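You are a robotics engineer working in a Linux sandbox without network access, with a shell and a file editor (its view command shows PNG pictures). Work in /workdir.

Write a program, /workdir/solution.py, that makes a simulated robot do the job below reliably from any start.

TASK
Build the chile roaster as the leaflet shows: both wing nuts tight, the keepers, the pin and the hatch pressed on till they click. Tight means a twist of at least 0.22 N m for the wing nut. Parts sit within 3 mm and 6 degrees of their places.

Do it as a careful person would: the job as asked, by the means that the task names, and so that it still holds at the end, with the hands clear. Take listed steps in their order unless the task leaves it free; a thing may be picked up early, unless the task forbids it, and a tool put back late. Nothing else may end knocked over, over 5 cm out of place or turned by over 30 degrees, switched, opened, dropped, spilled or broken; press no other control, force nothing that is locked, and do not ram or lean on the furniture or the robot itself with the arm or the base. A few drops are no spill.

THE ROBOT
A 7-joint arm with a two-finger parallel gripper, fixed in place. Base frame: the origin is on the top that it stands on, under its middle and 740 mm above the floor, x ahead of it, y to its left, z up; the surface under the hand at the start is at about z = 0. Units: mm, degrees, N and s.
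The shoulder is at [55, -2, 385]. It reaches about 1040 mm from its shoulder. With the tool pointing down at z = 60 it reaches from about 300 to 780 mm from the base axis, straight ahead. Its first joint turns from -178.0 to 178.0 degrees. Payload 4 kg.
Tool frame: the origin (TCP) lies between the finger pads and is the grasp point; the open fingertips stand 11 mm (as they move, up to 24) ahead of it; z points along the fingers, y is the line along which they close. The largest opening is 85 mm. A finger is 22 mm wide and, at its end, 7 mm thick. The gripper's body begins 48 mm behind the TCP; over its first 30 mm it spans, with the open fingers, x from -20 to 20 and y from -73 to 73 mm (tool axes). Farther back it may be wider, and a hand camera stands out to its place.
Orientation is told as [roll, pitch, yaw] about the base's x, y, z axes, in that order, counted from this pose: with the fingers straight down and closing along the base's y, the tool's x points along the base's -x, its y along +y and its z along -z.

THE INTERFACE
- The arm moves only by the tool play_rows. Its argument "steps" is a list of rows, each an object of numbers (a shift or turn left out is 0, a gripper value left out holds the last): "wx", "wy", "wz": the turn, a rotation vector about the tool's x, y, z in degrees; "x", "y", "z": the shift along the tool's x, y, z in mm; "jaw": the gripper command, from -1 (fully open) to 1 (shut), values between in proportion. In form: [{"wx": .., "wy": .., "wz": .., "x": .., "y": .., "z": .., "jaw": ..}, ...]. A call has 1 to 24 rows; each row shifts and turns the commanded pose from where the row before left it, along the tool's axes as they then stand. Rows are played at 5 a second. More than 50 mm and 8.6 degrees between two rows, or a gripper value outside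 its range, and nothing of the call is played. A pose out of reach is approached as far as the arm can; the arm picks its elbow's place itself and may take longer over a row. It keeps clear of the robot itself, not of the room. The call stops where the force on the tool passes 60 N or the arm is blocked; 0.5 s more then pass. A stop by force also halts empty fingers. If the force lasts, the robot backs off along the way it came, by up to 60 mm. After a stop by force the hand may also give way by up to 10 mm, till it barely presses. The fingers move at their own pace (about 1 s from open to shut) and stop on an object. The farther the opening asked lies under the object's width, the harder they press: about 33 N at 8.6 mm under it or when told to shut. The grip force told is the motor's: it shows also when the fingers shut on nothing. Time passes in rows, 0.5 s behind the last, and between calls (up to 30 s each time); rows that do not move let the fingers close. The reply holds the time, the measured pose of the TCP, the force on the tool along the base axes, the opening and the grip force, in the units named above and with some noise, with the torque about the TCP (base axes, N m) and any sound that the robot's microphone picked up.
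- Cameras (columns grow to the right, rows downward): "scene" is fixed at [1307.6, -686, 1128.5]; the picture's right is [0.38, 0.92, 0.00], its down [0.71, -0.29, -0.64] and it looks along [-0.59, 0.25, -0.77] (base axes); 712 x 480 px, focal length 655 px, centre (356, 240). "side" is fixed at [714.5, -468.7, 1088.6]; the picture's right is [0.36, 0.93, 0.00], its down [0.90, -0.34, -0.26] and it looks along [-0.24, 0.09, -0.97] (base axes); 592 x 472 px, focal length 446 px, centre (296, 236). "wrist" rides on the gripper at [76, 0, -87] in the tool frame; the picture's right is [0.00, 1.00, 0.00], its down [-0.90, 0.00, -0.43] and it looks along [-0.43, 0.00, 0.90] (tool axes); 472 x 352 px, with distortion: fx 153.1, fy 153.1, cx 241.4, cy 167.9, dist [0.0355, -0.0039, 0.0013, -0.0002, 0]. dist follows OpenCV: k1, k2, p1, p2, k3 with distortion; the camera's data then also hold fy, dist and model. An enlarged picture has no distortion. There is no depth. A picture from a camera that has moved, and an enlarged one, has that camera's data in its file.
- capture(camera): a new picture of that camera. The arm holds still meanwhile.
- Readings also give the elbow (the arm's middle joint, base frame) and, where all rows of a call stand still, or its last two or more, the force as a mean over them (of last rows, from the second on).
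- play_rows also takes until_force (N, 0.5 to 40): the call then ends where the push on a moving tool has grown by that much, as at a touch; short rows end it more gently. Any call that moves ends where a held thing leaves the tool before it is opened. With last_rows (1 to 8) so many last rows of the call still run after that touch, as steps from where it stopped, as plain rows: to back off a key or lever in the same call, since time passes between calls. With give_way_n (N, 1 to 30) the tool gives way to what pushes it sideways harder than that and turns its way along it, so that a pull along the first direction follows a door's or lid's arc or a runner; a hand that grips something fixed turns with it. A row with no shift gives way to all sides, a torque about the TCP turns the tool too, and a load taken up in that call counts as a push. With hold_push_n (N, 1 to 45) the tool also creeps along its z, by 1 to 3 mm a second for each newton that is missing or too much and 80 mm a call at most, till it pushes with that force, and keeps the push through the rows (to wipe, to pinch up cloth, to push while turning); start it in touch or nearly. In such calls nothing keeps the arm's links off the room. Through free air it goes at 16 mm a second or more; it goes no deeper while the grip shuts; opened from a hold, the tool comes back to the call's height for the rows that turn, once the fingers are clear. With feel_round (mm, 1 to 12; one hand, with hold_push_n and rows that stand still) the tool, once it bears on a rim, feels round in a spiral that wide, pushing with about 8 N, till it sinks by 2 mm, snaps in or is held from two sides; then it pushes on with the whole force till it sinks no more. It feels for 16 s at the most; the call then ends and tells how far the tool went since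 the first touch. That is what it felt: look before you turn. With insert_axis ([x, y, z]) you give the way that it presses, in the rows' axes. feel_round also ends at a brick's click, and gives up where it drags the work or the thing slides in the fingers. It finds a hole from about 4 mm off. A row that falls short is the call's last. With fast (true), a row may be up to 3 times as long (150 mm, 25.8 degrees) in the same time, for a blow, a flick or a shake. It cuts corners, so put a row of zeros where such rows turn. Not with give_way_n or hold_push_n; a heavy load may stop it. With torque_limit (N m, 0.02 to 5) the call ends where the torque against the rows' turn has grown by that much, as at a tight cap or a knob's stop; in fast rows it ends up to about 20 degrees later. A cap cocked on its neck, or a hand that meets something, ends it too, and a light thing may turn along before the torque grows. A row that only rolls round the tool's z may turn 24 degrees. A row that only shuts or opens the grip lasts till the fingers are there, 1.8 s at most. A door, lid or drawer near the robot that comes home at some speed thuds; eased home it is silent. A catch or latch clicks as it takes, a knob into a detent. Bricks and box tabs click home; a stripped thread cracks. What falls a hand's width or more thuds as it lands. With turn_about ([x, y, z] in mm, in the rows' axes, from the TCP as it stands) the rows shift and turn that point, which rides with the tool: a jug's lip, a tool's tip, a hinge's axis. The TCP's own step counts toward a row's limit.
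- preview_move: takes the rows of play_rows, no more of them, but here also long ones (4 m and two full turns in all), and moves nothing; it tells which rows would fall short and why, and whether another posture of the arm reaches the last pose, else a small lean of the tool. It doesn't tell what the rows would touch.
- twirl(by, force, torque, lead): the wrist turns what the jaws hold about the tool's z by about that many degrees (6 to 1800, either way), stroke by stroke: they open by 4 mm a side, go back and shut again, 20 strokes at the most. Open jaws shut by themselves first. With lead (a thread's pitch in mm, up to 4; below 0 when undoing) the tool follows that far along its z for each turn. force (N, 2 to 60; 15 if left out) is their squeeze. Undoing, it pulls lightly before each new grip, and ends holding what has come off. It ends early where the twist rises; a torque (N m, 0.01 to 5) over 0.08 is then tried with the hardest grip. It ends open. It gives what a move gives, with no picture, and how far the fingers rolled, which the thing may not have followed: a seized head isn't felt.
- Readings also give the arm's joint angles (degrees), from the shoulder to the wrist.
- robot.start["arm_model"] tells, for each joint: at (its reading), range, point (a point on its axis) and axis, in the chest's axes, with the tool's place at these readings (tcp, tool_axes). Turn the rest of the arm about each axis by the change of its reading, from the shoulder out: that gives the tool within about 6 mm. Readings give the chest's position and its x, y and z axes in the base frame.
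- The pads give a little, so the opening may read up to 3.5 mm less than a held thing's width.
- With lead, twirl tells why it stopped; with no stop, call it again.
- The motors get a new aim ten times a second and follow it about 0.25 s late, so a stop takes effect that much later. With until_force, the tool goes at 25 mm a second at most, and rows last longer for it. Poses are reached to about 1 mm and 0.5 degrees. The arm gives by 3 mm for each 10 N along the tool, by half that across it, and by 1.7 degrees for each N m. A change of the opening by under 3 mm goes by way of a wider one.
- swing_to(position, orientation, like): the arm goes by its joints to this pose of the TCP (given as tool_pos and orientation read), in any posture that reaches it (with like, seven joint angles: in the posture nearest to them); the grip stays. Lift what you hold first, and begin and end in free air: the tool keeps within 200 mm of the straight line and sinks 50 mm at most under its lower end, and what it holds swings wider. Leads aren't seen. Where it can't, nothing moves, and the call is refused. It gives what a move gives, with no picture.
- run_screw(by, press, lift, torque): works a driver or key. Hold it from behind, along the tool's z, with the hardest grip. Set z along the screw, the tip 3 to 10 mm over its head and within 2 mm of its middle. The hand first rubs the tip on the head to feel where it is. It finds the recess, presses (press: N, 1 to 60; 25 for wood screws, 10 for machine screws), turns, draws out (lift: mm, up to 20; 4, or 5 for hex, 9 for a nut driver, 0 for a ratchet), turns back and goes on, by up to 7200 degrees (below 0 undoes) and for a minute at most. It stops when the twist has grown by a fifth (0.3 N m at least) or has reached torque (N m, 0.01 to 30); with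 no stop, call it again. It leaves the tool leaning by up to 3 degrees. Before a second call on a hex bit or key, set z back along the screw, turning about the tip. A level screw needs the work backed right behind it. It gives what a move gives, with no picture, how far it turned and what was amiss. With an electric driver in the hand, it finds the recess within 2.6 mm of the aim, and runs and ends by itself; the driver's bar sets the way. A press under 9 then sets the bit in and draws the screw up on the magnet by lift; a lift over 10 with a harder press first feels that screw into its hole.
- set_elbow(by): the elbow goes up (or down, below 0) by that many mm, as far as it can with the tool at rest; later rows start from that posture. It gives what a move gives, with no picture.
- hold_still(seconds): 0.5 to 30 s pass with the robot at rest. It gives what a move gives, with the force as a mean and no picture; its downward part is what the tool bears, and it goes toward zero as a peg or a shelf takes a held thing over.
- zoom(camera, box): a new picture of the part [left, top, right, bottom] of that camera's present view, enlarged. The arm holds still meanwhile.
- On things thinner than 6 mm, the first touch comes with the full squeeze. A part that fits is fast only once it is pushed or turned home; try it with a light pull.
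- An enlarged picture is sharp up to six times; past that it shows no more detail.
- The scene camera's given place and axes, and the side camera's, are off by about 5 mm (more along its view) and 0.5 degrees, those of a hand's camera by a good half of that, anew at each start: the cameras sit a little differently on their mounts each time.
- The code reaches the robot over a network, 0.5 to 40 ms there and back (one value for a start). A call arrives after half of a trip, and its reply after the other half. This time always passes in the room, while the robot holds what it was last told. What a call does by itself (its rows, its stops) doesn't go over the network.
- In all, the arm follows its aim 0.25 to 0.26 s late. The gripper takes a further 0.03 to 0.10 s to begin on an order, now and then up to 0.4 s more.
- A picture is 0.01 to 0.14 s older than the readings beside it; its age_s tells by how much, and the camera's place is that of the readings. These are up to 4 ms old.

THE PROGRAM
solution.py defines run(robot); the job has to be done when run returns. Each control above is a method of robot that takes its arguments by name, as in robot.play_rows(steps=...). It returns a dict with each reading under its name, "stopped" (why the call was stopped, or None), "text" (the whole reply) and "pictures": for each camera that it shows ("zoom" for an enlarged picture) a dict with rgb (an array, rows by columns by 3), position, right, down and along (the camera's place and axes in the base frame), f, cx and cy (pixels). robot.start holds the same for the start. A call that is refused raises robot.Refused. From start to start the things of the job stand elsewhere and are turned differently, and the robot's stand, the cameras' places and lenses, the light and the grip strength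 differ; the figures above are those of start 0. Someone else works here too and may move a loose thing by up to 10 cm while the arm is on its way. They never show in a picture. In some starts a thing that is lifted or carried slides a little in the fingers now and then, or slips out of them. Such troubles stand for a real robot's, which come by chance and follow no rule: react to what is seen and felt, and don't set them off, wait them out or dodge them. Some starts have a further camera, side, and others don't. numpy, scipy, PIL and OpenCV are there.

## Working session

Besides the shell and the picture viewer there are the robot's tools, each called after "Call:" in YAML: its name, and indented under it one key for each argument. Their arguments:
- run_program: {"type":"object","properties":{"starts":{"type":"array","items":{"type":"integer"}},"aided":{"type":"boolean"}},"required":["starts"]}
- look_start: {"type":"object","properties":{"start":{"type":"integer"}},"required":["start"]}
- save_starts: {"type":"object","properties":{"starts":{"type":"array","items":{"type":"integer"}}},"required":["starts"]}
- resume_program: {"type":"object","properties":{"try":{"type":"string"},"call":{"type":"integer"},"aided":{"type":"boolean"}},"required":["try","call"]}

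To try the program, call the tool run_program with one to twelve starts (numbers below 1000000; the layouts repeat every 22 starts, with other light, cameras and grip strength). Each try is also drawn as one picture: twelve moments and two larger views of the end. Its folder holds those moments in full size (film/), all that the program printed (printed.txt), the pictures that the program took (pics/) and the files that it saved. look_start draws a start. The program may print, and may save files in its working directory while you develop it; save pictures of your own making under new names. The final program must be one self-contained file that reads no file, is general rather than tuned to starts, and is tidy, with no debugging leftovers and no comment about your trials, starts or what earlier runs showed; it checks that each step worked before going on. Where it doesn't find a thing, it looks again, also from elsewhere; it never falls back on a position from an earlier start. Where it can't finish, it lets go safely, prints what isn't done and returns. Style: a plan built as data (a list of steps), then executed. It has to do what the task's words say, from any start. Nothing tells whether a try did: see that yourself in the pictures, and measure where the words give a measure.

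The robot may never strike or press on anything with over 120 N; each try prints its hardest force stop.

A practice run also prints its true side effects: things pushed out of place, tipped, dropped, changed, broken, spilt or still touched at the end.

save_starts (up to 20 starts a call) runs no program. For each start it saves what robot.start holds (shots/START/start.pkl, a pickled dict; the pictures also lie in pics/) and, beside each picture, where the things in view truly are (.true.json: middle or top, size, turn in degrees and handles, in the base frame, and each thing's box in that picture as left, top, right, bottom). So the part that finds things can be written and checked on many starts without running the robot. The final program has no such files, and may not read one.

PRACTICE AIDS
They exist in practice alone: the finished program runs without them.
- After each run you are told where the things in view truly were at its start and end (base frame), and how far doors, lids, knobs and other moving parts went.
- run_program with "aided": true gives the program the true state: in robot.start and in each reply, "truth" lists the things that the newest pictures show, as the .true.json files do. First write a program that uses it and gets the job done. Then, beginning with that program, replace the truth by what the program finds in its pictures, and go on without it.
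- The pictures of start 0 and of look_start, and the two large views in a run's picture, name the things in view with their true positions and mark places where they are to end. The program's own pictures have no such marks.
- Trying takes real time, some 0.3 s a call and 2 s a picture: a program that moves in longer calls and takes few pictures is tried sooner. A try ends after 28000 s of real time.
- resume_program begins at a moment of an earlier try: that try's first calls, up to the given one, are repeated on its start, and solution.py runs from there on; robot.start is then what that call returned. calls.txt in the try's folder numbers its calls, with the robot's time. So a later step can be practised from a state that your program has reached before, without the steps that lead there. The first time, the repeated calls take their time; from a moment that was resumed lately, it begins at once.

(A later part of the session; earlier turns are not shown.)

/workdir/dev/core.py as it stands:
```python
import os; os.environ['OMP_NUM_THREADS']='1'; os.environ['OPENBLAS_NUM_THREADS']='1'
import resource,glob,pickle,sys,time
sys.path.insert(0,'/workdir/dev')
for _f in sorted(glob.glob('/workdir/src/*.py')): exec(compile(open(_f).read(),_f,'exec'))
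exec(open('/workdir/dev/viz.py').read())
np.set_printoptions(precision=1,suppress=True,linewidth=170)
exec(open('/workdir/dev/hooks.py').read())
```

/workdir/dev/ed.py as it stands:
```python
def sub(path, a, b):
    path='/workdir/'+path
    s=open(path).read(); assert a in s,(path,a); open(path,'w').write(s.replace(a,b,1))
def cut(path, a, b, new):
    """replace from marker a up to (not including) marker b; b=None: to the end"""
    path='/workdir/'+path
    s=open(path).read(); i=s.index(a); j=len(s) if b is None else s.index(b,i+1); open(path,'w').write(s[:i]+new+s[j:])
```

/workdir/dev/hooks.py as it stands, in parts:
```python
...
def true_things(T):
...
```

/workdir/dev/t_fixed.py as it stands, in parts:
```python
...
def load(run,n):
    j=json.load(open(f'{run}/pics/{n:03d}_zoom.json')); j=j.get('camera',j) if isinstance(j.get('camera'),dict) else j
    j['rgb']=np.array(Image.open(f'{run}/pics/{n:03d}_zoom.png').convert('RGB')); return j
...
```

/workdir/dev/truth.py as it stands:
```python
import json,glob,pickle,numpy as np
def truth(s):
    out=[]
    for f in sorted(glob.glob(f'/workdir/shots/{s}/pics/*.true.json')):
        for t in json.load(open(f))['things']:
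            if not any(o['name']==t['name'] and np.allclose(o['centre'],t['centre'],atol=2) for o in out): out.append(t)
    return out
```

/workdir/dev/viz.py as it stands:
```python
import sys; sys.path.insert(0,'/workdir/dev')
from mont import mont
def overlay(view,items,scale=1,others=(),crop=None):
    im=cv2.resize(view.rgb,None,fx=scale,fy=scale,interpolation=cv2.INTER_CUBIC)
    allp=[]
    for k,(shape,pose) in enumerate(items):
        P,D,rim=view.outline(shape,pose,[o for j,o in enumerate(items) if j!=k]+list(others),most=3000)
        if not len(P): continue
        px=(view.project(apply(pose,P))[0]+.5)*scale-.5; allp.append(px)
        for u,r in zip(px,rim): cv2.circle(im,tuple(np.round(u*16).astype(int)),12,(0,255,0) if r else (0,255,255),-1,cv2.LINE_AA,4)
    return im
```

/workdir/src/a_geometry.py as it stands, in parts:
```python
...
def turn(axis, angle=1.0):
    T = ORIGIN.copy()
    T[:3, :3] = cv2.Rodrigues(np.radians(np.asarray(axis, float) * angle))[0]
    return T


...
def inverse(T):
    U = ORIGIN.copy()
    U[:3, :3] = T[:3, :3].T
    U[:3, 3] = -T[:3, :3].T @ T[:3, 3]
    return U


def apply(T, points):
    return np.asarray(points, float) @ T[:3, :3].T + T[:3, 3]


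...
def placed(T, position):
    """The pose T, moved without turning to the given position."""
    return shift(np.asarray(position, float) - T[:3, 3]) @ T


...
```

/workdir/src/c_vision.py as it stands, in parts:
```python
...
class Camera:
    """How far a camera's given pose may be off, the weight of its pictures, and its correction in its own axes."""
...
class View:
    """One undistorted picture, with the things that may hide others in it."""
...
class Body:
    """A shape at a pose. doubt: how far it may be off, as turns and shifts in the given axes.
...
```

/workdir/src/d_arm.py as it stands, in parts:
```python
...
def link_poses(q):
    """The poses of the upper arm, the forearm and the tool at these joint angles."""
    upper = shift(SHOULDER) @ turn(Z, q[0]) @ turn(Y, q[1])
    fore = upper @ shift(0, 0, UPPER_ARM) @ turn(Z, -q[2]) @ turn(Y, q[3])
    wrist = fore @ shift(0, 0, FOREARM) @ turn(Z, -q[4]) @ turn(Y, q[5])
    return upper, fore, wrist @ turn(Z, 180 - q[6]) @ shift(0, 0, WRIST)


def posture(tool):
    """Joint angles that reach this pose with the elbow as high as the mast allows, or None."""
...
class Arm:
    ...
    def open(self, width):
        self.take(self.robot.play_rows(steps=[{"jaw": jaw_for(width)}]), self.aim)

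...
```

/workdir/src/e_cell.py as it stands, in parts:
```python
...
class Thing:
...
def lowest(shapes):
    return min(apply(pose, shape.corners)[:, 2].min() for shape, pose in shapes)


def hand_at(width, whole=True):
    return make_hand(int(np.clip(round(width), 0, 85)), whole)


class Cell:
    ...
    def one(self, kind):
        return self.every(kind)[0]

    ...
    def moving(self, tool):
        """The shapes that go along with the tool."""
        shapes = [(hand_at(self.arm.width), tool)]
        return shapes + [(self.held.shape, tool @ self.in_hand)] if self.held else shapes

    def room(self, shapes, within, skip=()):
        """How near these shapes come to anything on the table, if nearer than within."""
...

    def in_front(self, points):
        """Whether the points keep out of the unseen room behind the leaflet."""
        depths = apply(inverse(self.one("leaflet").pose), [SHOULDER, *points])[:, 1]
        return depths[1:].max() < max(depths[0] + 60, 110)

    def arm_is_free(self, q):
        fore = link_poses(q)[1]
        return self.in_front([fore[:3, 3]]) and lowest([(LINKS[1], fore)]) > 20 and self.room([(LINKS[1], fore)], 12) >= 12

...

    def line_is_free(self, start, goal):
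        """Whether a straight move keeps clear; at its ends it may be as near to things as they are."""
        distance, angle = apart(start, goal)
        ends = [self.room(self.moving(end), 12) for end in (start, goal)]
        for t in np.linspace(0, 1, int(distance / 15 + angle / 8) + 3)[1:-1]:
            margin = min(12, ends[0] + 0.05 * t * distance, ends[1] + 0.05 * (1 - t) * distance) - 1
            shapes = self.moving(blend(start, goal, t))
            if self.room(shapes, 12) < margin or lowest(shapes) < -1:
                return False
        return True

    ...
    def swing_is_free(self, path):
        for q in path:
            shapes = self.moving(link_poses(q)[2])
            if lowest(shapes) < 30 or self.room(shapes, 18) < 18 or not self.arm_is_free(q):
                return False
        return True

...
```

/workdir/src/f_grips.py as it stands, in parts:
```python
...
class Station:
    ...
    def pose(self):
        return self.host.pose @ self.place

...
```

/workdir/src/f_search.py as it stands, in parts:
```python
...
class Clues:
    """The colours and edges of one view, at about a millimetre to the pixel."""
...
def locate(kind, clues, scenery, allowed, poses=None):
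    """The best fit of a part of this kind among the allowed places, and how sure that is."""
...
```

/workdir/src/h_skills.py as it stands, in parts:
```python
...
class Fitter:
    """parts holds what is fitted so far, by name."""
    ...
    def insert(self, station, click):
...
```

Call:
run_program:
  starts: [44,45,46,48,49,51,53,55]

```text
start 44: the program ran to its end; ended at 31 s after 44 calls; force stops 0; side effects: none; picture: runs/033_start44/film.png
truly, at the start (base frame, mm): roaster base middle [460.0, -285.0, 19.0], turned 0.0 degrees; roaster upright middle [697.0, -395.0, 56.0], turned 167.0 degrees; roaster upright middle [304.0, -410.0, 56.0], turned 93.0 degrees; flame spreader middle [198.0, -271.0, 8.0], turned 1.0 degrees; mesh drum middle [770.0, -159.0, 46.0], turned 13.0 degrees; crank middle [593.0, -447.0, 35.0], turned -37.0 degrees; wing nut middle [445.0, -89.0, 11.0], turned 143.0 degrees; axle keeper middle [897.0, -348.0, 9.0], turned -70.0 degrees; wing nut middle [219.0, -348.0, 11.0], turned -169.0 degrees; axle keeper middle [120.0, -374.0, 9.0], turned -82.0 degrees; drum hatch middle [284.0, -131.0, 15.0], turned -4.0 degrees; linch pin middle [721.0, -237.0, 19.0], turned -150.0 degrees; chile roaster leaflet middle [504.0, 69.0, 133.0], turned 2.0 degrees
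truly, at the end (base frame, mm): roaster base middle [460.0, -285.0, 19.0], turned 0.0 degrees; roaster upright middle [697.0, -395.0, 56.0], turned 167.0 degrees; roaster upright middle [304.0, -410.0, 56.0], turned 93.0 degrees; flame spreader middle [198.0, -271.0, 8.0], turned 1.0 degrees; mesh drum middle [770.0, -159.0, 46.0], turned 13.0 degrees; crank middle [593.0, -447.0, 35.0], turned -37.0 degrees; wing nut middle [445.0, -89.0, 11.0], turned 143.0 degrees; axle keeper middle [897.0, -348.0, 9.0], turned -70.0 degrees; wing nut middle [219.0, -348.0, 11.0], turned -169.0 degrees; axle keeper middle [120.0, -374.0, 9.0], turned -82.0 degrees; drum hatch middle [284.0, -131.0, 15.0], turned -4.0 degrees; linch pin middle [721.0, -237.0, 19.0], turned -150.0 degrees
2 spot base 0.55 [462.66 -280.19 24.19] [0 -0 1]
2 spot leaflet 0.74 [502.68 59.07 131.28] [0 -0 1]
19 fit1 calibrate d [-2.33 -5.35 -0] r [0 0 0.25] sup 0.96 1348
19 fit2 align d [-0 0 -0] r [0 -0 -0] sup 0.98 895
31 spot leaflet 0.57 [505.06 50.04 131.29] [-0 -0 1]
31 spot drum 0.54 [770.73 -158.92 45.68] [-0 -0.87 0.5]
31 spot holder 0.52 [805.83 -340.54 46.1] [0 -0 1]
31 spot upright 0.62 [697.24 -396.29 56.15] [-0 0 1]
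31 spot upright 0.6 [304.27 -411.54 56] [-0 -0 1]
31 spot spreader 0.65 [198.56 -272.12 7.93] [-0 -0 1]
31 spot hatch 0.75 [284.53 -132.58 15.02] [-0 -0 1]
31 fit3 align d [0 -0 -0] r [-0 -0 0] sup 0.9 1945
31 spot crank 0.67 [594.2 -448.64 35.05] [0 0 1]
31 spot keeper 0.63 [120 -375.86 8.47] [-0 0 1]
31 spot keeper 0.53 [898.22 -349.15 8.46] [0 0 1]
31 spot pin 0.4 [722.31 -237.72 18.62] [-0 0 -1]
31 spot nut 0.44 [219.46 -349.36 10.98] [-0 0 1]
31 spot nut 0.39 [445.96 -90.68 10.97] [-0 -0 1]
31 CHECKPOINT surveyed 31.3
31 missing () cpu 44.9 rss 516

start 45: the program ran to its end; ended at 70 s after 79 calls; force stops 0; side effects: none; picture: runs/033_start45/film.png
truly, at the start (base frame, mm): roaster base middle [484.0, 278.0, 19.0], turned 10.0 degrees; roaster upright middle [-22.0, 427.0, 56.0], turned -172.0 degrees; roaster upright middle [452.0, 464.0, 56.0], turned -27.0 degrees; flame spreader middle [771.0, 443.0, 8.0], turned 147.0 degrees; mesh drum middle [145.0, 292.0, 46.0], turned -178.0 degrees; crank middle [293.0, 458.0, 35.0], turned -115.0 degrees; wing nut middle [402.0, 558.0, 11.0], turned 78.0 degrees; axle keeper middle [363.0, 493.0, 9.0], turned 133.0 degrees; wing nut middle [174.0, 416.0, 11.0], turned -49.0 degrees; axle keeper middle [571.0, 449.0, 9.0], turned -44.0 degrees; drum hatch middle [725.0, 265.0, 15.0], turned 115.0 degrees; linch pin middle [335.0, 517.0, 19.0], turned 116.0 degrees; crank holder middle [95.0, 440.0, 46.0], turned 180.0 degrees; chile roaster leaflet middle [453.0, 34.0, 133.0], turned 176.0 degrees
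truly, at the end (base frame, mm): roaster base middle [484.0, 278.0, 19.0], turned 10.0 degrees; roaster upright middle [-22.0, 427.0, 56.0], turned -172.0 degrees; roaster upright middle [452.0, 464.0, 56.0], turned -27.0 degrees; flame spreader middle [771.0, 443.0, 8.0], turned 147.0 degrees; mesh drum middle [145.0, 292.0, 46.0], turned -178.0 degrees; crank middle [293.0, 458.0, 35.0], turned -115.0 degrees; wing nut middle [402.0, 558.0, 11.0], turned 78.0 degrees; axle keeper middle [363.0, 493.0, 9.0], turned 133.0 degrees; wing nut middle [174.0, 416.0, 11.0], turned -49.0 degrees; axle keeper middle [571.0, 449.0, 9.0], turned -44.0 degrees; drum hatch middle [725.0, 265.0, 15.0], turned 115.0 degrees; linch pin middle [335.0, 517.0, 19.0], turned 116.0 degrees; chile roaster leaflet middle [453.0, 34.0, 133.0], turned 176.0 degrees
2 spot base 0.74 [492.13 279.26 24.19] [-0 -0 1]
2 spot leaflet 0.75 [459.23 54 130.98] [-0 -0 1]
16 fit1 calibrate d [-7.33 -0.91 0] r [0 0 0.16] sup 0.98 1346
16 fit2 align d [0 0 -0] r [-0 0 -0] sup 0.93 722
29 spot leaflet 0.6 [454.88 53.03 130.97] [0 -0 1]
29 spot drum 0.52 [145.56 292.62 45.68] [-0 0 -1]
29 spot holder 0.55 [95.18 440.83 46.04] [0 -0 1]
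29 spot upright 0.63 [452.17 463.97 56.04] [-0 0 1]
29 spot upright 0.54 [-20.29 426.9 57.82] [0 0 1]
29 spot spreader 0.7 [771.58 442.8 8.07] [0 0 1]
29 spot hatch 0.74 [724.95 265.2 15.1] [0 -0 1]
29 fit3 align d [-0 0 0] r [0 0 -0] sup 0.95 1577
29 spot crank 0.61 [293.06 458.5 35.06] [0 0 1]
29 spot keeper 0.67 [362.69 493.56 8.48] [-0 -0 1]
29 spot keeper 0.62 [571.43 449.26 8.52] [0 -0 1]
29 spot pin 0.58 [335.33 517.86 18.61] [-0 -0 1]
29 spot nut 0.43 [174.96 417.28 11.02] [-0 -0 1]
29 spot nut 0.24 [405.45 562.97 10.36] [-0.35 -0.94 0.05]
68 spot nut 0.33 [444.55 269.06 7.26] [0.31 -0.95 -0.02]
68 CHECKPOINT surveyed 68.5
68 missing () cpu 50.66 rss 514

start 46: the program ran to its end; ended at 29 s after 44 calls; force stops 0; side effects: none; picture: runs/033_start46/film.png
truly, at the start (base frame, mm): roaster base middle [393.0, 393.0, 19.0], turned -179.0 degrees; roaster upright middle [161.0, 454.0, 56.0], turned -46.0 degrees; roaster upright middle [658.0, 414.0, 56.0], turned 90.0 degrees; flame spreader middle [697.0, 323.0, 8.0], turned -167.0 degrees; mesh drum middle [81.0, 272.0, 46.0], turned 176.0 degrees; crank middle [-30.0, 518.0, 35.0], turned -61.0 degrees; wing nut middle [503.0, 289.0, 11.0], turned -13.0 degrees; axle keeper middle [296.0, 270.0, 9.0], turned -177.0 degrees; wing nut middle [332.0, 251.0, 11.0], turned 91.0 degrees; axle keeper middle [356.0, 522.0, 9.0], turned -145.0 degrees; drum hatch middle [713.0, 173.0, 15.0], turned 22.0 degrees; linch pin middle [261.0, 473.0, 19.0], turned 37.0 degrees; chile roaster leaflet middle [402.0, 25.0, 133.0], turned 174.0 degrees; crank holder middle [45.0, 440.0, 46.0], turned 180.0 degrees
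truly, at the end (base frame, mm): roaster base middle [393.0, 393.0, 19.0], turned -179.0 degrees; roaster upright middle [161.0, 454.0, 56.0], turned -46.0 degrees; roaster upright middle [658.0, 414.0, 56.0], turned 90.0 degrees; flame spreader middle [697.0, 323.0, 8.0], turned -167.0 degrees; mesh drum middle [81.0, 272.0, 46.0], turned 176.0 degrees; crank middle [-30.0, 518.0, 35.0], turned -61.0 degrees; wing nut middle [503.0, 289.0, 11.0], turned -13.0 degrees; axle keeper middle [296.0, 270.0, 9.0], turned -177.0 degrees; wing nut middle [332.0, 251.0, 11.0], turned 91.0 degrees; axle keeper middle [356.0, 522.0, 9.0], turned -145.0 degrees; drum hatch middle [713.0, 173.0, 15.0], turned 22.0 degrees; linch pin middle [261.0, 473.0, 19.0], turned 37.0 degrees; crank holder middle [45.0, 440.0, 46.0], turned 180.0 degrees
2 spot base 0.73 [394.28 392.39 24.19] [-0 -0 1]
2 spot leaflet 0.72 [403.86 43.05 131.02] [-0 -0 1]
16 fit1 calibrate d [-1.64 0.48 0] r [0 0 0.19] sup 0.98 1350
16 fit2 align d [-0 -0 0] r [0 0 -0] sup 0.99 900
29 spot leaflet 0.61 [405.53 42.11 131.04] [0 -0 1]
29 spot drum 0.51 [81.22 271.2 45.65] [-0 -0.87 -0.5]
29 spot holder 0.55 [44.57 439.36 46.04] [0 -0 1]
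29 spot upright 0.64 [657.83 414.3 55.95] [0 0 1]
29 spot upright 0.58 [159.94 453.28 56.04] [0 0 1]
29 spot spreader 0.65 [697.5 323.56 7.93] [0 0 1]
29 spot hatch 0.68 [713.85 173.79 15.02] [-0 0 1]
29 fit3 align d [-0 0 -0] r [0 0 -0] sup 0.85 1892
29 spot crank 0.63 [-30.67 517.56 35.05] [0 0 1]
29 spot keeper 0.67 [296.39 270.11 8.45] [0 -0 1]
29 spot keeper 0.66 [355.53 522.17 8.49] [-0 0 1]
29 spot pin 0.32 [259.37 463.24 8.52] [-0.93 -0.22 0.29]
29 spot nut 0.48 [332.01 250.86 10.95] [-0 -0 1]
29 spot nut 0.47 [503.47 289.17 10.98] [0 0 1]
29 CHECKPOINT surveyed 28.7
29 missing () cpu 45.28 rss 486

start 48: the program crashed; ended at 2 s after 19 calls; force stops 0; side effects: none; picture: runs/033_start48/film.png
truly, at the start (base frame, mm): roaster base middle [494.0, 308.0, 19.0], turned -178.0 degrees; roaster upright middle [232.0, 431.0, 56.0], turned -90.0 degrees; roaster upright middle [635.0, 147.0, 56.0], turned -146.0 degrees; flame spreader middle [880.0, 211.0, 8.0], turned -166.0 degrees; mesh drum middle [298.0, 148.0, 46.0], turned 175.0 degrees; crank middle [165.0, 373.0, 16.0], turned -8.0 degrees; wing nut middle [354.0, 440.0, 11.0], turned 70.0 degrees; axle keeper middle [91.0, 323.0, 9.0], turned -156.0 degrees; wing nut middle [546.0, 109.0, 11.0], turned -152.0 degrees; axle keeper middle [760.0, 220.0, 9.0], turned 37.0 degrees; drum hatch middle [777.0, 359.0, 15.0], turned 57.0 degrees; linch pin middle [109.0, 438.0, 19.0], turned -7.0 degrees; chile roaster leaflet middle [399.0, -51.0, 133.0], turned 178.0 degrees
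truly, at the end (base frame, mm): roaster base middle [494.0, 308.0, 19.0], turned -178.0 degrees; roaster upright middle [232.0, 431.0, 56.0], turned -90.0 degrees; roaster upright middle [635.0, 147.0, 56.0], turned -146.0 degrees; flame spreader middle [880.0, 211.0, 8.0], turned -166.0 degrees; mesh drum middle [298.0, 148.0, 46.0], turned 175.0 degrees; crank middle [165.0, 373.0, 16.0], turned -8.0 degrees; wing nut middle [354.0, 440.0, 11.0], turned 70.0 degrees; axle keeper middle [91.0, 323.0, 9.0], turned -156.0 degrees; wing nut middle [546.0, 109.0, 11.0], turned -152.0 degrees; axle keeper middle [760.0, 220.0, 9.0], turned 37.0 degrees; drum hatch middle [777.0, 359.0, 15.0], turned 57.0 degrees; linch pin middle [109.0, 438.0, 19.0], turned -7.0 degrees; chile roaster leaflet middle [399.0, -51.0, 133.0], turned 178.0 degrees
1 spot base 0.7 [495.42 304.3 24.21] [0 0 1]
1 spot leaflet 0.74 [401.21 -37.24 131.02] [-0 -0 1]
Traceback (most recent call last):
  File "solution.py", line 4, in run
    f.survey.begin(); f.parts['base']=f.cell.one('base')
    ~~~~~~~~~~~~~~^^
  File "/workdir/src/g_survey.py", line 99, in begin
    self.calibrate()
    ~~~~~~~~~~~~~~^^
  File "/workdir/src/g_survey.py", line 56, in calibrate
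    if any(eyes.go_and_see(base, distance, ALL_CLEAR, [spin * share]) for share in (1, 0.7) for distance in (290, 360)):
       ~~~^^^^^^^^^^^^^^^^^^^^^^^^^^^^^^^^^^^^^^^^^^^^^^^^^^^^^^^^^^^^^^^^^^^^^^^^^^^^^^^^^^^^^^^^^^^^^^^^^^^^^^^^^^^^^
  File "/workdir/src/g_survey.py", line 56, in <genexpr>
    if any(eyes.go_and_see(base, distance, ALL_CLEAR, [spin * share]) for share in (1, 0.7) for distance in (290, 360)):
           ~~~~~~~~~~~~~~~^^^^^^^^^^^^^^^^^^^^^^^^^^^^^^^^^^^^^^^^^^^
  File "/workdir/src/g_eyes.py", line 96, in go_and_see
    cell.travel(tool)
    ~~~~~~~~~~~^^^^^^
  File "/workdir/src/e_cell.py", line 159, in travel
    raise Setback("there is no free way for the arm")
<run_path>.Setback: there is no free way for the arm

start 49: the program ran to its end; ended at 32 s after 44 calls; force stops 0; side effects: none; picture: runs/033_start49/film.png
truly, at the start (base frame, mm): roaster base middle [390.0, 385.0, 19.0], turned 180.0 degrees; roaster upright middle [417.0, 247.0, 56.0], turned -76.0 degrees; roaster upright middle [573.0, 502.0, 56.0], turned 85.0 degrees; flame spreader middle [766.0, 372.0, 8.0], turned -32.0 degrees; mesh drum middle [70.0, 271.0, 46.0], turned -171.0 degrees; crank middle [-19.0, 502.0, 35.0], turned -67.0 degrees; wing nut middle [325.0, 278.0, 11.0], turned 60.0 degrees; axle keeper middle [161.0, 433.0, 9.0], turned -26.0 degrees; wing nut middle [656.0, 305.0, 11.0], turned 102.0 degrees; axle keeper middle [630.0, 400.0, 9.0], turned -61.0 degrees; drum hatch middle [549.0, 235.0, 15.0], turned -73.0 degrees; linch pin middle [381.0, 468.0, 7.0], turned 23.0 degrees; crank holder middle [45.0, 440.0, 46.0], turned 180.0 degrees; chile roaster leaflet middle [457.0, 40.0, 133.0], turned -175.0 degrees
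truly, at the end (base frame, mm): roaster base middle [390.0, 385.0, 19.0], turned 180.0 degrees; roaster upright middle [417.0, 247.0, 56.0], turned -76.0 degrees; roaster upright middle [573.0, 502.0, 56.0], turned 85.0 degrees; flame spreader middle [766.0, 372.0, 8.0], turned -32.0 degrees; mesh drum middle [70.0, 271.0, 46.0], turned -171.0 degrees; crank middle [-19.0, 502.0, 35.0], turned -67.0 degrees; wing nut middle [325.0, 278.0, 11.0], turned 60.0 degrees; axle keeper middle [161.0, 433.0, 9.0], turned -26.0 degrees; wing nut middle [656.0, 305.0, 11.0], turned 102.0 degrees; axle keeper middle [630.0, 400.0, 9.0], turned -61.0 degrees; drum hatch middle [549.0, 235.0, 15.0], turned -73.0 degrees; linch pin middle [381.0, 468.0, 7.0], turned 23.0 degrees; chile roaster leaflet middle [457.0, 40.0, 133.0], turned -175.0 degrees
1 spot base 0.65 [387.44 384.77 24.22] [0 0 1]
1 spot leaflet 0.64 [450.07 54.94 131.43] [0 0 1]
17 fit1 calibrate d [2.26 0.46 -0.01] r [0 -0 0.3] sup 0.91 1350
17 fit2 align d [-0 0 0] r [-0 -0 -0] sup 0.97 900
32 spot leaflet 0.59 [453.97 58.23 131.49] [0 -0 1]
32 spot drum 0.55 [68.98 270.93 45.66] [-0 -0.87 -0.5]
32 spot holder 0.6 [44.39 440.5 46.03] [0 -0 1]
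32 spot upright 0.64 [572.98 502.07 56.08] [0 0 1]
32 spot upright 0.57 [416.82 247.12 56.04] [0 0 1]
32 spot spreader 0.7 [765.87 371.85 7.96] [-0 0 1]
32 spot hatch 0.76 [547.92 235.3 15.09] [0 -0 1]
32 fit3 align d [-0 0 -0] r [0 -0 -0] sup 0.94 1910
32 spot crank 0.65 [-19.76 502.24 35.05] [0 0 1]
32 spot keeper 0.68 [160.01 433.73 8.46] [-0 0 -1]
32 spot keeper 0.63 [629.2 399.87 8.5] [-0 -0 1]
32 spot pin 0.41 [380.7 468.8 6.88] [-1 0 0]
32 spot nut 0.45 [324.44 278.74 10.97] [-0 0 1]
32 spot nut 0.44 [655.04 305.68 11] [-0 -0 1]
32 CHECKPOINT surveyed 31.5
32 missing () cpu 43.09 rss 464

start 51: the program ran to its end; ended at 30 s after 44 calls; force stops 0; side effects: none; picture: runs/033_start51/film.png
truly, at the start (base frame, mm): roaster base middle [513.0, -39.0, 19.0], turned 135.0 degrees; roaster upright middle [487.0, 209.0, 56.0], turned 9.0 degrees; roaster upright middle [665.0, -29.0, 56.0], turned -133.0 degrees; flame spreader middle [613.0, -318.0, 8.0], turned -130.0 degrees; mesh drum middle [208.0, 106.0, 46.0], turned 126.0 degrees; crank middle [423.0, 208.0, 10.0], turned -69.0 degrees; wing nut middle [617.0, 59.0, 11.0], turned -52.0 degrees; axle keeper middle [324.0, -51.0, 9.0], turned -119.0 degrees; wing nut middle [361.0, -143.0, 11.0], turned -170.0 degrees; axle keeper middle [829.0, -240.0, 9.0], turned 43.0 degrees; drum hatch middle [471.0, -202.0, 15.0], turned 49.0 degrees; linch pin middle [366.0, 292.0, 19.0], turned 83.0 degrees; chile roaster leaflet middle [309.0, -288.0, 133.0], turned 135.0 degrees
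truly, at the end (base frame, mm): roaster base middle [513.0, -39.0, 19.0], turned 135.0 degrees; roaster upright middle [487.0, 209.0, 56.0], turned 9.0 degrees; roaster upright middle [665.0, -29.0, 56.0], turned -133.0 degrees; flame spreader middle [613.0, -318.0, 8.0], turned -130.0 degrees; mesh drum middle [208.0, 106.0, 46.0], turned 126.0 degrees; crank middle [423.0, 208.0, 10.0], turned -69.0 degrees; wing nut middle [617.0, 59.0, 11.0], turned -52.0 degrees; axle keeper middle [324.0, -51.0, 9.0], turned -119.0 degrees; wing nut middle [361.0, -143.0, 11.0], turned -170.0 degrees; axle keeper middle [829.0, -240.0, 9.0], turned 43.0 degrees; drum hatch middle [471.0, -202.0, 15.0], turned 49.0 degrees; linch pin middle [366.0, 292.0, 19.0], turned 83.0 degrees; crank holder middle [313.0, 206.0, 46.0], turned 159.0 degrees
1 spot base 0.68 [523.39 -35.96 24.21] [-0 -0 1]
1 spot leaflet 0.7 [329.58 -271.56 131.15] [0 -0 1]
16 fit1 calibrate d [-10.84 -2.3 -0.01] r [0 -0 0.18] sup 0.97 1345
16 fit2 align d [0 0 0] r [0 0 0] sup 0.95 899
30 spot leaflet 0.6 [320.87 -273.63 131.11] [0 0 1]
30 spot drum 0.54 [207.65 107.33 45.66] [-0 0 -1]
30 spot holder 0.58 [313.02 206.88 46.05] [-0 -0 1]
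30 spot upright 0.68 [664.92 -28.65 56.05] [0 -0 1]
30 spot upright 0.64 [487.21 209.83 56] [-0 0 1]
30 spot spreader 0.72 [612 -318.03 7.85] [0 -0 1]
30 spot hatch 0.75 [470.32 -201.55 15.02] [0 0 1]
30 fit3 align d [0 0 -0] r [0 -0 0] sup 0.94 2026
30 spot crank 0.65 [423.27 207.97 10.11] [-0 -1 0.04]
30 spot keeper 0.66 [323.14 -50.09 8.49] [-0 0 -1]
30 spot keeper 0.64 [828.33 -239.62 8.48] [-0 0 1]
30 spot pin 0.59 [366.09 292.89 18.61] [0 0 1]
30 spot nut 0.43 [616.57 59.19 10.98] [-0 -0 1]
30 spot nut 0.37 [359.63 -142.66 10.98] [0 0 1]
30 CHECKPOINT surveyed 30.1
30 missing () cpu 45.79 rss 498

start 53: the program ran to its end; ended at 33 s after 44 calls; force stops 0; side effects: none; picture: runs/033_start53/film.png
truly, at the start (base frame, mm): roaster base middle [180.0, 513.0, 19.0], turned -135.0 degrees; roaster upright middle [-7.0, 364.0, 56.0], turned 102.0 degrees; roaster upright middle [390.0, 841.0, 56.0], turned 129.0 degrees; flame spreader middle [464.0, 690.0, 8.0], turned 89.0 degrees; mesh drum middle [200.0, 335.0, 46.0], turned -136.0 degrees; crank middle [-170.0, 259.0, 35.0], turned 90.0 degrees; wing nut middle [331.0, 655.0, 11.0], turned -70.0 degrees; axle keeper middle [112.0, 601.0, 9.0], turned 57.0 degrees; wing nut middle [-80.0, 476.0, 11.0], turned 163.0 degrees; axle keeper middle [300.0, 463.0, 9.0], turned -130.0 degrees; drum hatch middle [387.0, 514.0, 15.0], turned -134.0 degrees; linch pin middle [-96.0, 218.0, 19.0], turned -91.0 degrees; crank holder middle [-103.0, 308.0, 46.0], turned -135.0 degrees
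truly, at the end (base frame, mm): roaster base middle [180.0, 513.0, 19.0], turned -135.0 degrees; roaster upright middle [-7.0, 364.0, 56.0], turned 102.0 degrees; roaster upright middle [390.0, 841.0, 56.0], turned 129.0 degrees; flame spreader middle [464.0, 690.0, 8.0], turned 89.0 degrees; mesh drum middle [200.0, 335.0, 46.0], turned -136.0 degrees; crank middle [-170.0, 259.0, 35.0], turned 90.0 degrees; wing nut middle [331.0, 655.0, 11.0], turned -70.0 degrees; axle keeper middle [112.0, 601.0, 9.0], turned 57.0 degrees; wing nut middle [-80.0, 476.0, 11.0], turned 163.0 degrees; axle keeper middle [300.0, 463.0, 9.0], turned -130.0 degrees; drum hatch middle [387.0, 514.0, 15.0], turned -134.0 degrees; linch pin middle [-96.0, 218.0, 19.0], turned -91.0 degrees; crank holder middle [-103.0, 308.0, 46.0], turned -135.0 degrees
2 spot base 0.73 [172.38 524.81 24.19] [0 0 1]
2 spot leaflet 0.71 [401.18 285.24 130.77] [-0 -0 1]
19 fit1 calibrate d [8.03 -11.8 0] r [-0 0 0.2] sup 0.97 1350
19 fit2 align d [-0 0 -0] r [-0 0 -0] sup 0.97 899
33 spot leaflet 0.61 [412.57 273.83 130.79] [0 0 1]
33 spot drum 0.54 [201.54 335.64 45.65] [-0 -0 1]
33 spot holder 0.54 [-102.11 307.13 45.98] [0 0 1]
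33 spot upright 0.62 [-6.19 363.28 55.98] [0 -0 1]
33 spot upright 0.58 [388.47 841.47 55.94] [0 0 1]
33 spot spreader 0.57 [465 690.92 5.33] [-0 0.03 1]
33 spot hatch 0.78 [387.45 515.42 15.07] [0 -0 1]
33 fit3 align d [0 0 -0] r [0 -0 -0] sup 0.86 1690
33 spot crank 0.6 [-169.11 258.58 35.06] [0 -0 1]
33 spot keeper 0.59 [300.65 463.03 7.6] [-1 0 0]
33 spot keeper 0.64 [111.28 601.49 8.48] [0 0 1]
33 spot pin 0.51 [-95.06 217.44 18.59] [0 -0 1]
33 spot nut 0.47 [-80.49 476.21 10.99] [-0 0 1]
33 spot nut 0.39 [330.82 655.69 12.46] [-0.24 0.03 0.97]
33 CHECKPOINT surveyed 33.2
33 missing () cpu 42.84 rss 495

start 55: the program ran to its end; ended at 34 s after 44 calls; force stops 0; side effects: none; picture: runs/033_start55/film.png
truly, at the start (base frame, mm): roaster base middle [386.0, 365.0, 19.0], turned 178.0 degrees; roaster upright middle [167.0, 344.0, 56.0], turned -27.0 degrees; roaster upright middle [757.0, 352.0, 56.0], turned -76.0 degrees; flame spreader middle [611.0, 226.0, 8.0], turned -16.0 degrees; mesh drum middle [252.0, 199.0, 46.0], turned 5.0 degrees; crank middle [52.0, 507.0, 10.0], turned -86.0 degrees; wing nut middle [54.0, 490.0, 11.0], turned -157.0 degrees; axle keeper middle [147.0, 489.0, 9.0], turned 106.0 degrees; wing nut middle [590.0, 441.0, 11.0], turned 94.0 degrees; axle keeper middle [415.0, 226.0, 9.0], turned -28.0 degrees; drum hatch middle [742.0, 183.0, 15.0], turned 97.0 degrees; linch pin middle [-55.0, 358.0, 19.0], turned 142.0 degrees; crank holder middle [45.0, 390.0, 46.0], turned 180.0 degrees
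truly, at the end (base frame, mm): roaster base middle [386.0, 365.0, 19.0], turned 178.0 degrees; roaster upright middle [167.0, 344.0, 56.0], turned -27.0 degrees; roaster upright middle [757.0, 352.0, 56.0], turned -76.0 degrees; flame spreader middle [611.0, 226.0, 8.0], turned -16.0 degrees; mesh drum middle [252.0, 199.0, 46.0], turned 5.0 degrees; crank middle [52.0, 507.0, 10.0], turned -86.0 degrees; wing nut middle [54.0, 490.0, 11.0], turned -157.0 degrees; axle keeper middle [147.0, 489.0, 9.0], turned 106.0 degrees; wing nut middle [590.0, 441.0, 11.0], turned 94.0 degrees; axle keeper middle [415.0, 226.0, 9.0], turned -28.0 degrees; drum hatch middle [742.0, 183.0, 15.0], turned 97.0 degrees; linch pin middle [-55.0, 358.0, 19.0], turned 142.0 degrees; chile roaster leaflet middle [424.0, 15.0, 133.0], turned -179.0 degrees
1 spot base 0.71 [384.46 365.15 24.21] [0 0 1]
1 spot leaflet 0.62 [423.99 30.33 131.33] [0 0 1]
17 fit1 calibrate d [0.84 0.68 -0] r [0 -0 -0.53] sup 0.97 1350
17 fit2 align d [0 0 -0] r [-0 0 0] sup 0.98 900
34 spot leaflet 0.57 [422.04 32.56 131.34] [0 0 1]
34 spot drum 0.54 [249.93 198.24 45.68] [-0 -0.87 -0.5]
34 spot holder 0.55 [44.19 391.39 46.08] [0 0 1]
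34 spot upright 0.62 [756.06 350.88 56.05] [0 -0 1]
34 spot upright 0.62 [166.9 345.17 56.12] [0 -0 1]
34 spot spreader 0.69 [609.35 225.98 8.06] [-0 -0 1]
34 spot hatch 0.72 [740.24 182.8 15.04] [0 -0 1]
34 fit3 align d [-0 0 0] r [0 0 0] sup 0.78 2087
34 spot crank 0.61 [51.32 508.14 10.14] [0 -1 0.04]
34 spot keeper 0.64 [147.1 490.67 8.49] [-0 0 1]
34 spot keeper 0.46 [412.52 225.26 7.57] [-1 0 -0]
34 spot pin 0.57 [-55.6 359.9 18.64] [-0 0 1]
34 spot nut 0.43 [589.92 440.03 10.97] [-0 0 1]
34 spot nut 0.32 [53.14 491.67 11] [0 0 1]
34 CHECKPOINT surveyed 33.7
34 missing () cpu 47.18 rss 581
```

```bash
cd /workdir; ls runs/033_start48 runs/033_start44 runs/033_start48/pics | head -50; cat runs/033_start48/calls.txt | head -3; cat runs/033_start48/pics/000_wrist.json 2>/dev/null | head -c 600; du -sh runs
```

```text
runs/033_start44:
calls.txt
ck_31.3.pkl
film
film.png
fit001.jpg
fit002.jpg
fit003.jpg
pics
printed.txt
solution.py
survey.jpg
views.pkl

runs/033_start48:
calls.txt
film
film.png
pics
printed.txt
solution.py

runs/033_start48/pics:
000_scene.json
000_scene.png
000_side.json
000_side.png
000_wrist.json
000_wrist.png
002_zoom.json
002_zoom.png
003_zoom.json
003_zoom.png
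004_zoom.json
004_zoom.png
005_zoom.json
005_zoom.png
006_zoom.json
006_zoom.png
007_zoom.json
007_zoom.png
008_zoom.json
008_zoom.png
009_zoom.json
009_zoom.png
010_zoom.json
010_zoom.png
011_zoom.json
011_zoom.png
012_zoom.json
1 1.4 s play_rows
2 1.4 s zoom
3 1.4 s zoom
{"position": [467.1, 14.5, 374.5], "right": [0.0013, 1.0, 0.0016], "down": [0.9015, -0.0018, 0.4327], "along": [0.4327, 0.0009, -0.9015], "f": 153.1, "cx": 241.4, "cy": 167.9, "fy": 153.1, "dist": [0.0355, -0.0039, 0.0013, -0.0002, 0], "model": "radial", "age_s": 0.055}914M	runs
```

Call:
save_starts:
  starts: [48]

```text
shots/48: start.pkl, pics/000_scene.true.json, pics/000_wrist.true.json, pics/000_side.true.json
```

```bash
cd /workdir; cat > /tmp/q.py <<'E'
exec(open('/workdir/dev/core.py').read())
from truth import truth
class R0: pass
r=R0(); r.start=pickle.load(open('shots/48/start.pkl','rb')); f=Fitter(r); c=f.cell; a=f.arm
c.things+=[t for t in true_things(truth(4)) if t.kind in('base','leaflet')]
print(a.pose,a.joints); p=placed(a.pose,(*a.pose[:2,3],350)); q=posture(p); print(q, c.room(c.moving(p),60), c.arm_is_free(q), apply(inverse(c.one('leaflet').pose),[SHOULDER,link_poses(q)[1][:3,3],p[:3,3]]))
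for s in range(20):
    r.start=pickle.load(open(f'shots/{s}/start.pkl','rb')); L=[t for t in true_things(truth(s)) if t.kind=='leaflet']
    if L: print(s,apply(inverse(L[0].pose),[SHOULDER,r.start['elbow'],r.start['tool_pos']]).round().tolist())
E
python /tmp/q.py
```

```text
[[ -1.   -0.    0.  543.4]
 [  0.    1.    0.   14.9]
 [ -0.    0.   -1.  287.8]
 [  0.    0.    0.    1. ]] [-31.2  42.7 -58.4  88.1  37.7  70.5 146.8]Traceback (most recent call last):
  File "/tmp/q.py", line 6, in <module>
    print(a.pose,a.joints); p=placed(a.pose,(*a.pose[:2,3],350)); q=posture(p); print(q, c.room(c.moving(p),60), c.arm_is_free(q), apply(inverse(c.one('leaflet').pose),[SHOULDER,link_poses(q)[1][:3,3],p[:3,3]]))
                                                                                                                 ~~~~~~~~~~~~~^^^
  File "/workdir/src/e_cell.py", line 101, in arm_is_free
    fore = link_poses(q)[1]
           ~~~~~~~~~~^^^
  File "/workdir/src/d_arm.py", line 21, in link_poses
    upper = shift(SHOULDER) @ turn(Z, q[0]) @ turn(Y, q[1])
                                      ~^^^
TypeError: 'NoneType' object is not subscriptable
```

```bash
cd /workdir; python - <<'E'
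import sys; sys.path.insert(0,'dev')
from ed import *
cut('src/e_cell.py','    def in_front','    def line_is_free','''    def behind(self, points):
        """How far the points reach into the unseen room behind the leaflet."""
        depths = apply(inverse(self.one("leaflet").pose), [SHOULDER, *points])[:, 1]
        return depths[1:].max() - max(depths[0] + 60, 110)

    def arm_is_free(self, q, allowance=0.0):
        fore = link_poses(q)[1]
        return self.behind([fore[:3, 3]]) < allowance and lowest([(LINKS[1], fore)]) > 20 and self.room([(LINKS[1], fore)], 12) >= 12

    def can_reach(self, tool):
        q = posture(tool)
        return q is not None and self.arm_is_free(q) and self.behind(apply(tool, [(0, 0, 0), (0, 0, -WRIST)])) < 0

''')
sub('src/e_cell.py','''        for q in path:
            shapes''','''        allowance = max(0.0, self.behind([link_poses(path[0])[1][:3, 3]]) + 10)
        for q in path:
            shapes''')
sub('src/e_cell.py','not self.arm_is_free(q):\n                return False','not self.arm_is_free(q, allowance):\n                return False')
E
cat > dev/views.py <<'E'
def load_views(run):
    out=[]; cams={}
    for d in pickle.load(open(run+'/views.pkl','rb')):
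        n=d['name']; cam=cams.setdefault(n,Camera((0.3,0.3,0.3,3,3,4)) if n=='wrist' else Camera((0.6,0.6,0.6,5,5,10),.35)); cam.fix=d['fix']
        g=d['given']; v=View(dict(rgb=cv2.imdecode(d['rgb'],1),position=g[:3,3],right=g[:3,0],down=g[:3,1],along=g[:3,2],f=d['f'],cx=d['centre'][0]+.5,cy=d['centre'][1]+.5),cam,list(zip([hand_at(85,n!='wrist')]+LINKS,d['blockers']))); v.name=n; out.append(v)
    return out
def load_things(run):
    d=pickle.load(open(sorted(glob.glob(run+'/ck_*.pkl'),key=lambda p:float(p.split('ck_')[1][:-4]))[0],'rb')); return [Thing(*t) for t in d['things']]
E
cat > /tmp/q.py <<'E'
exec(open('/workdir/dev/core.py').read()); exec(open('/workdir/dev/views.py').read())
rss=lambda:resource.getrusage(resource.RUSAGE_SELF).ru_maxrss//1024
print(rss())
for s in (44,45,46,49,51,53,55):
  for noside in (0,1):
    vs=[v for v in load_views(f'runs/033_start{s}') if not(noside and v.name=='side')]; T=load_things(f'runs/033_start{s}'); d=[t for t in T if t.kind=='drum'][0]; sc=[(t.shape,t.pose) for t in T if t is not d]
    P=min((d.pose@turn(X,60*k) for k in range(6)),key=lambda p:-p[2,2]); o=[]
    for k in range(6):
        b=Body(d.shape,P@turn(X,60*k),ON_TABLE); fit([b],vs,sc,reach=2); o.append(b.support)
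    print(s,len(vs),np.round(np.array(o)*100))
print(rss()); cl=[Clues(v,sc) for v in vs]; print(rss(),[c.rgb.shape for c in cl]); locate('drum',cl,sc,lambda p:p[:,0]<1e9); print(rss())
E
python /tmp/q.py
```

```text
89
44 5 [87. 80. 81. 84. 83. 83.]
44 4 [87. 81. 81. 85. 83. 85.]
45 5 [88. 80. 85. 86. 85. 82.]
45 4 [88. 82. 85. 86. 85. 81.]
46 5 [84. 72. 80. 82. 80. 80.]
46 4 [80. 71. 76. 77. 76. 75.]
49 5 [82. 73. 78. 80. 78. 79.]
49 4 [82. 73. 78. 79. 77. 79.]
51 5 [85. 74. 81. 84. 82. 81.]
51 4 [83. 73. 79. 81. 80. 80.]
53 5 [84. 73. 78. 81. 80. 79.]
53 4 [83. 75. 78. 82. 80. 79.]
55 5 [81. 78. 77. 80. 77. 70.]
55 4 [79. 77. 77. 79. 75. 72.]
149
212 [(795, 1180, 3), (531, 701, 3), (532, 702, 3), (535, 706, 3)]
240
```

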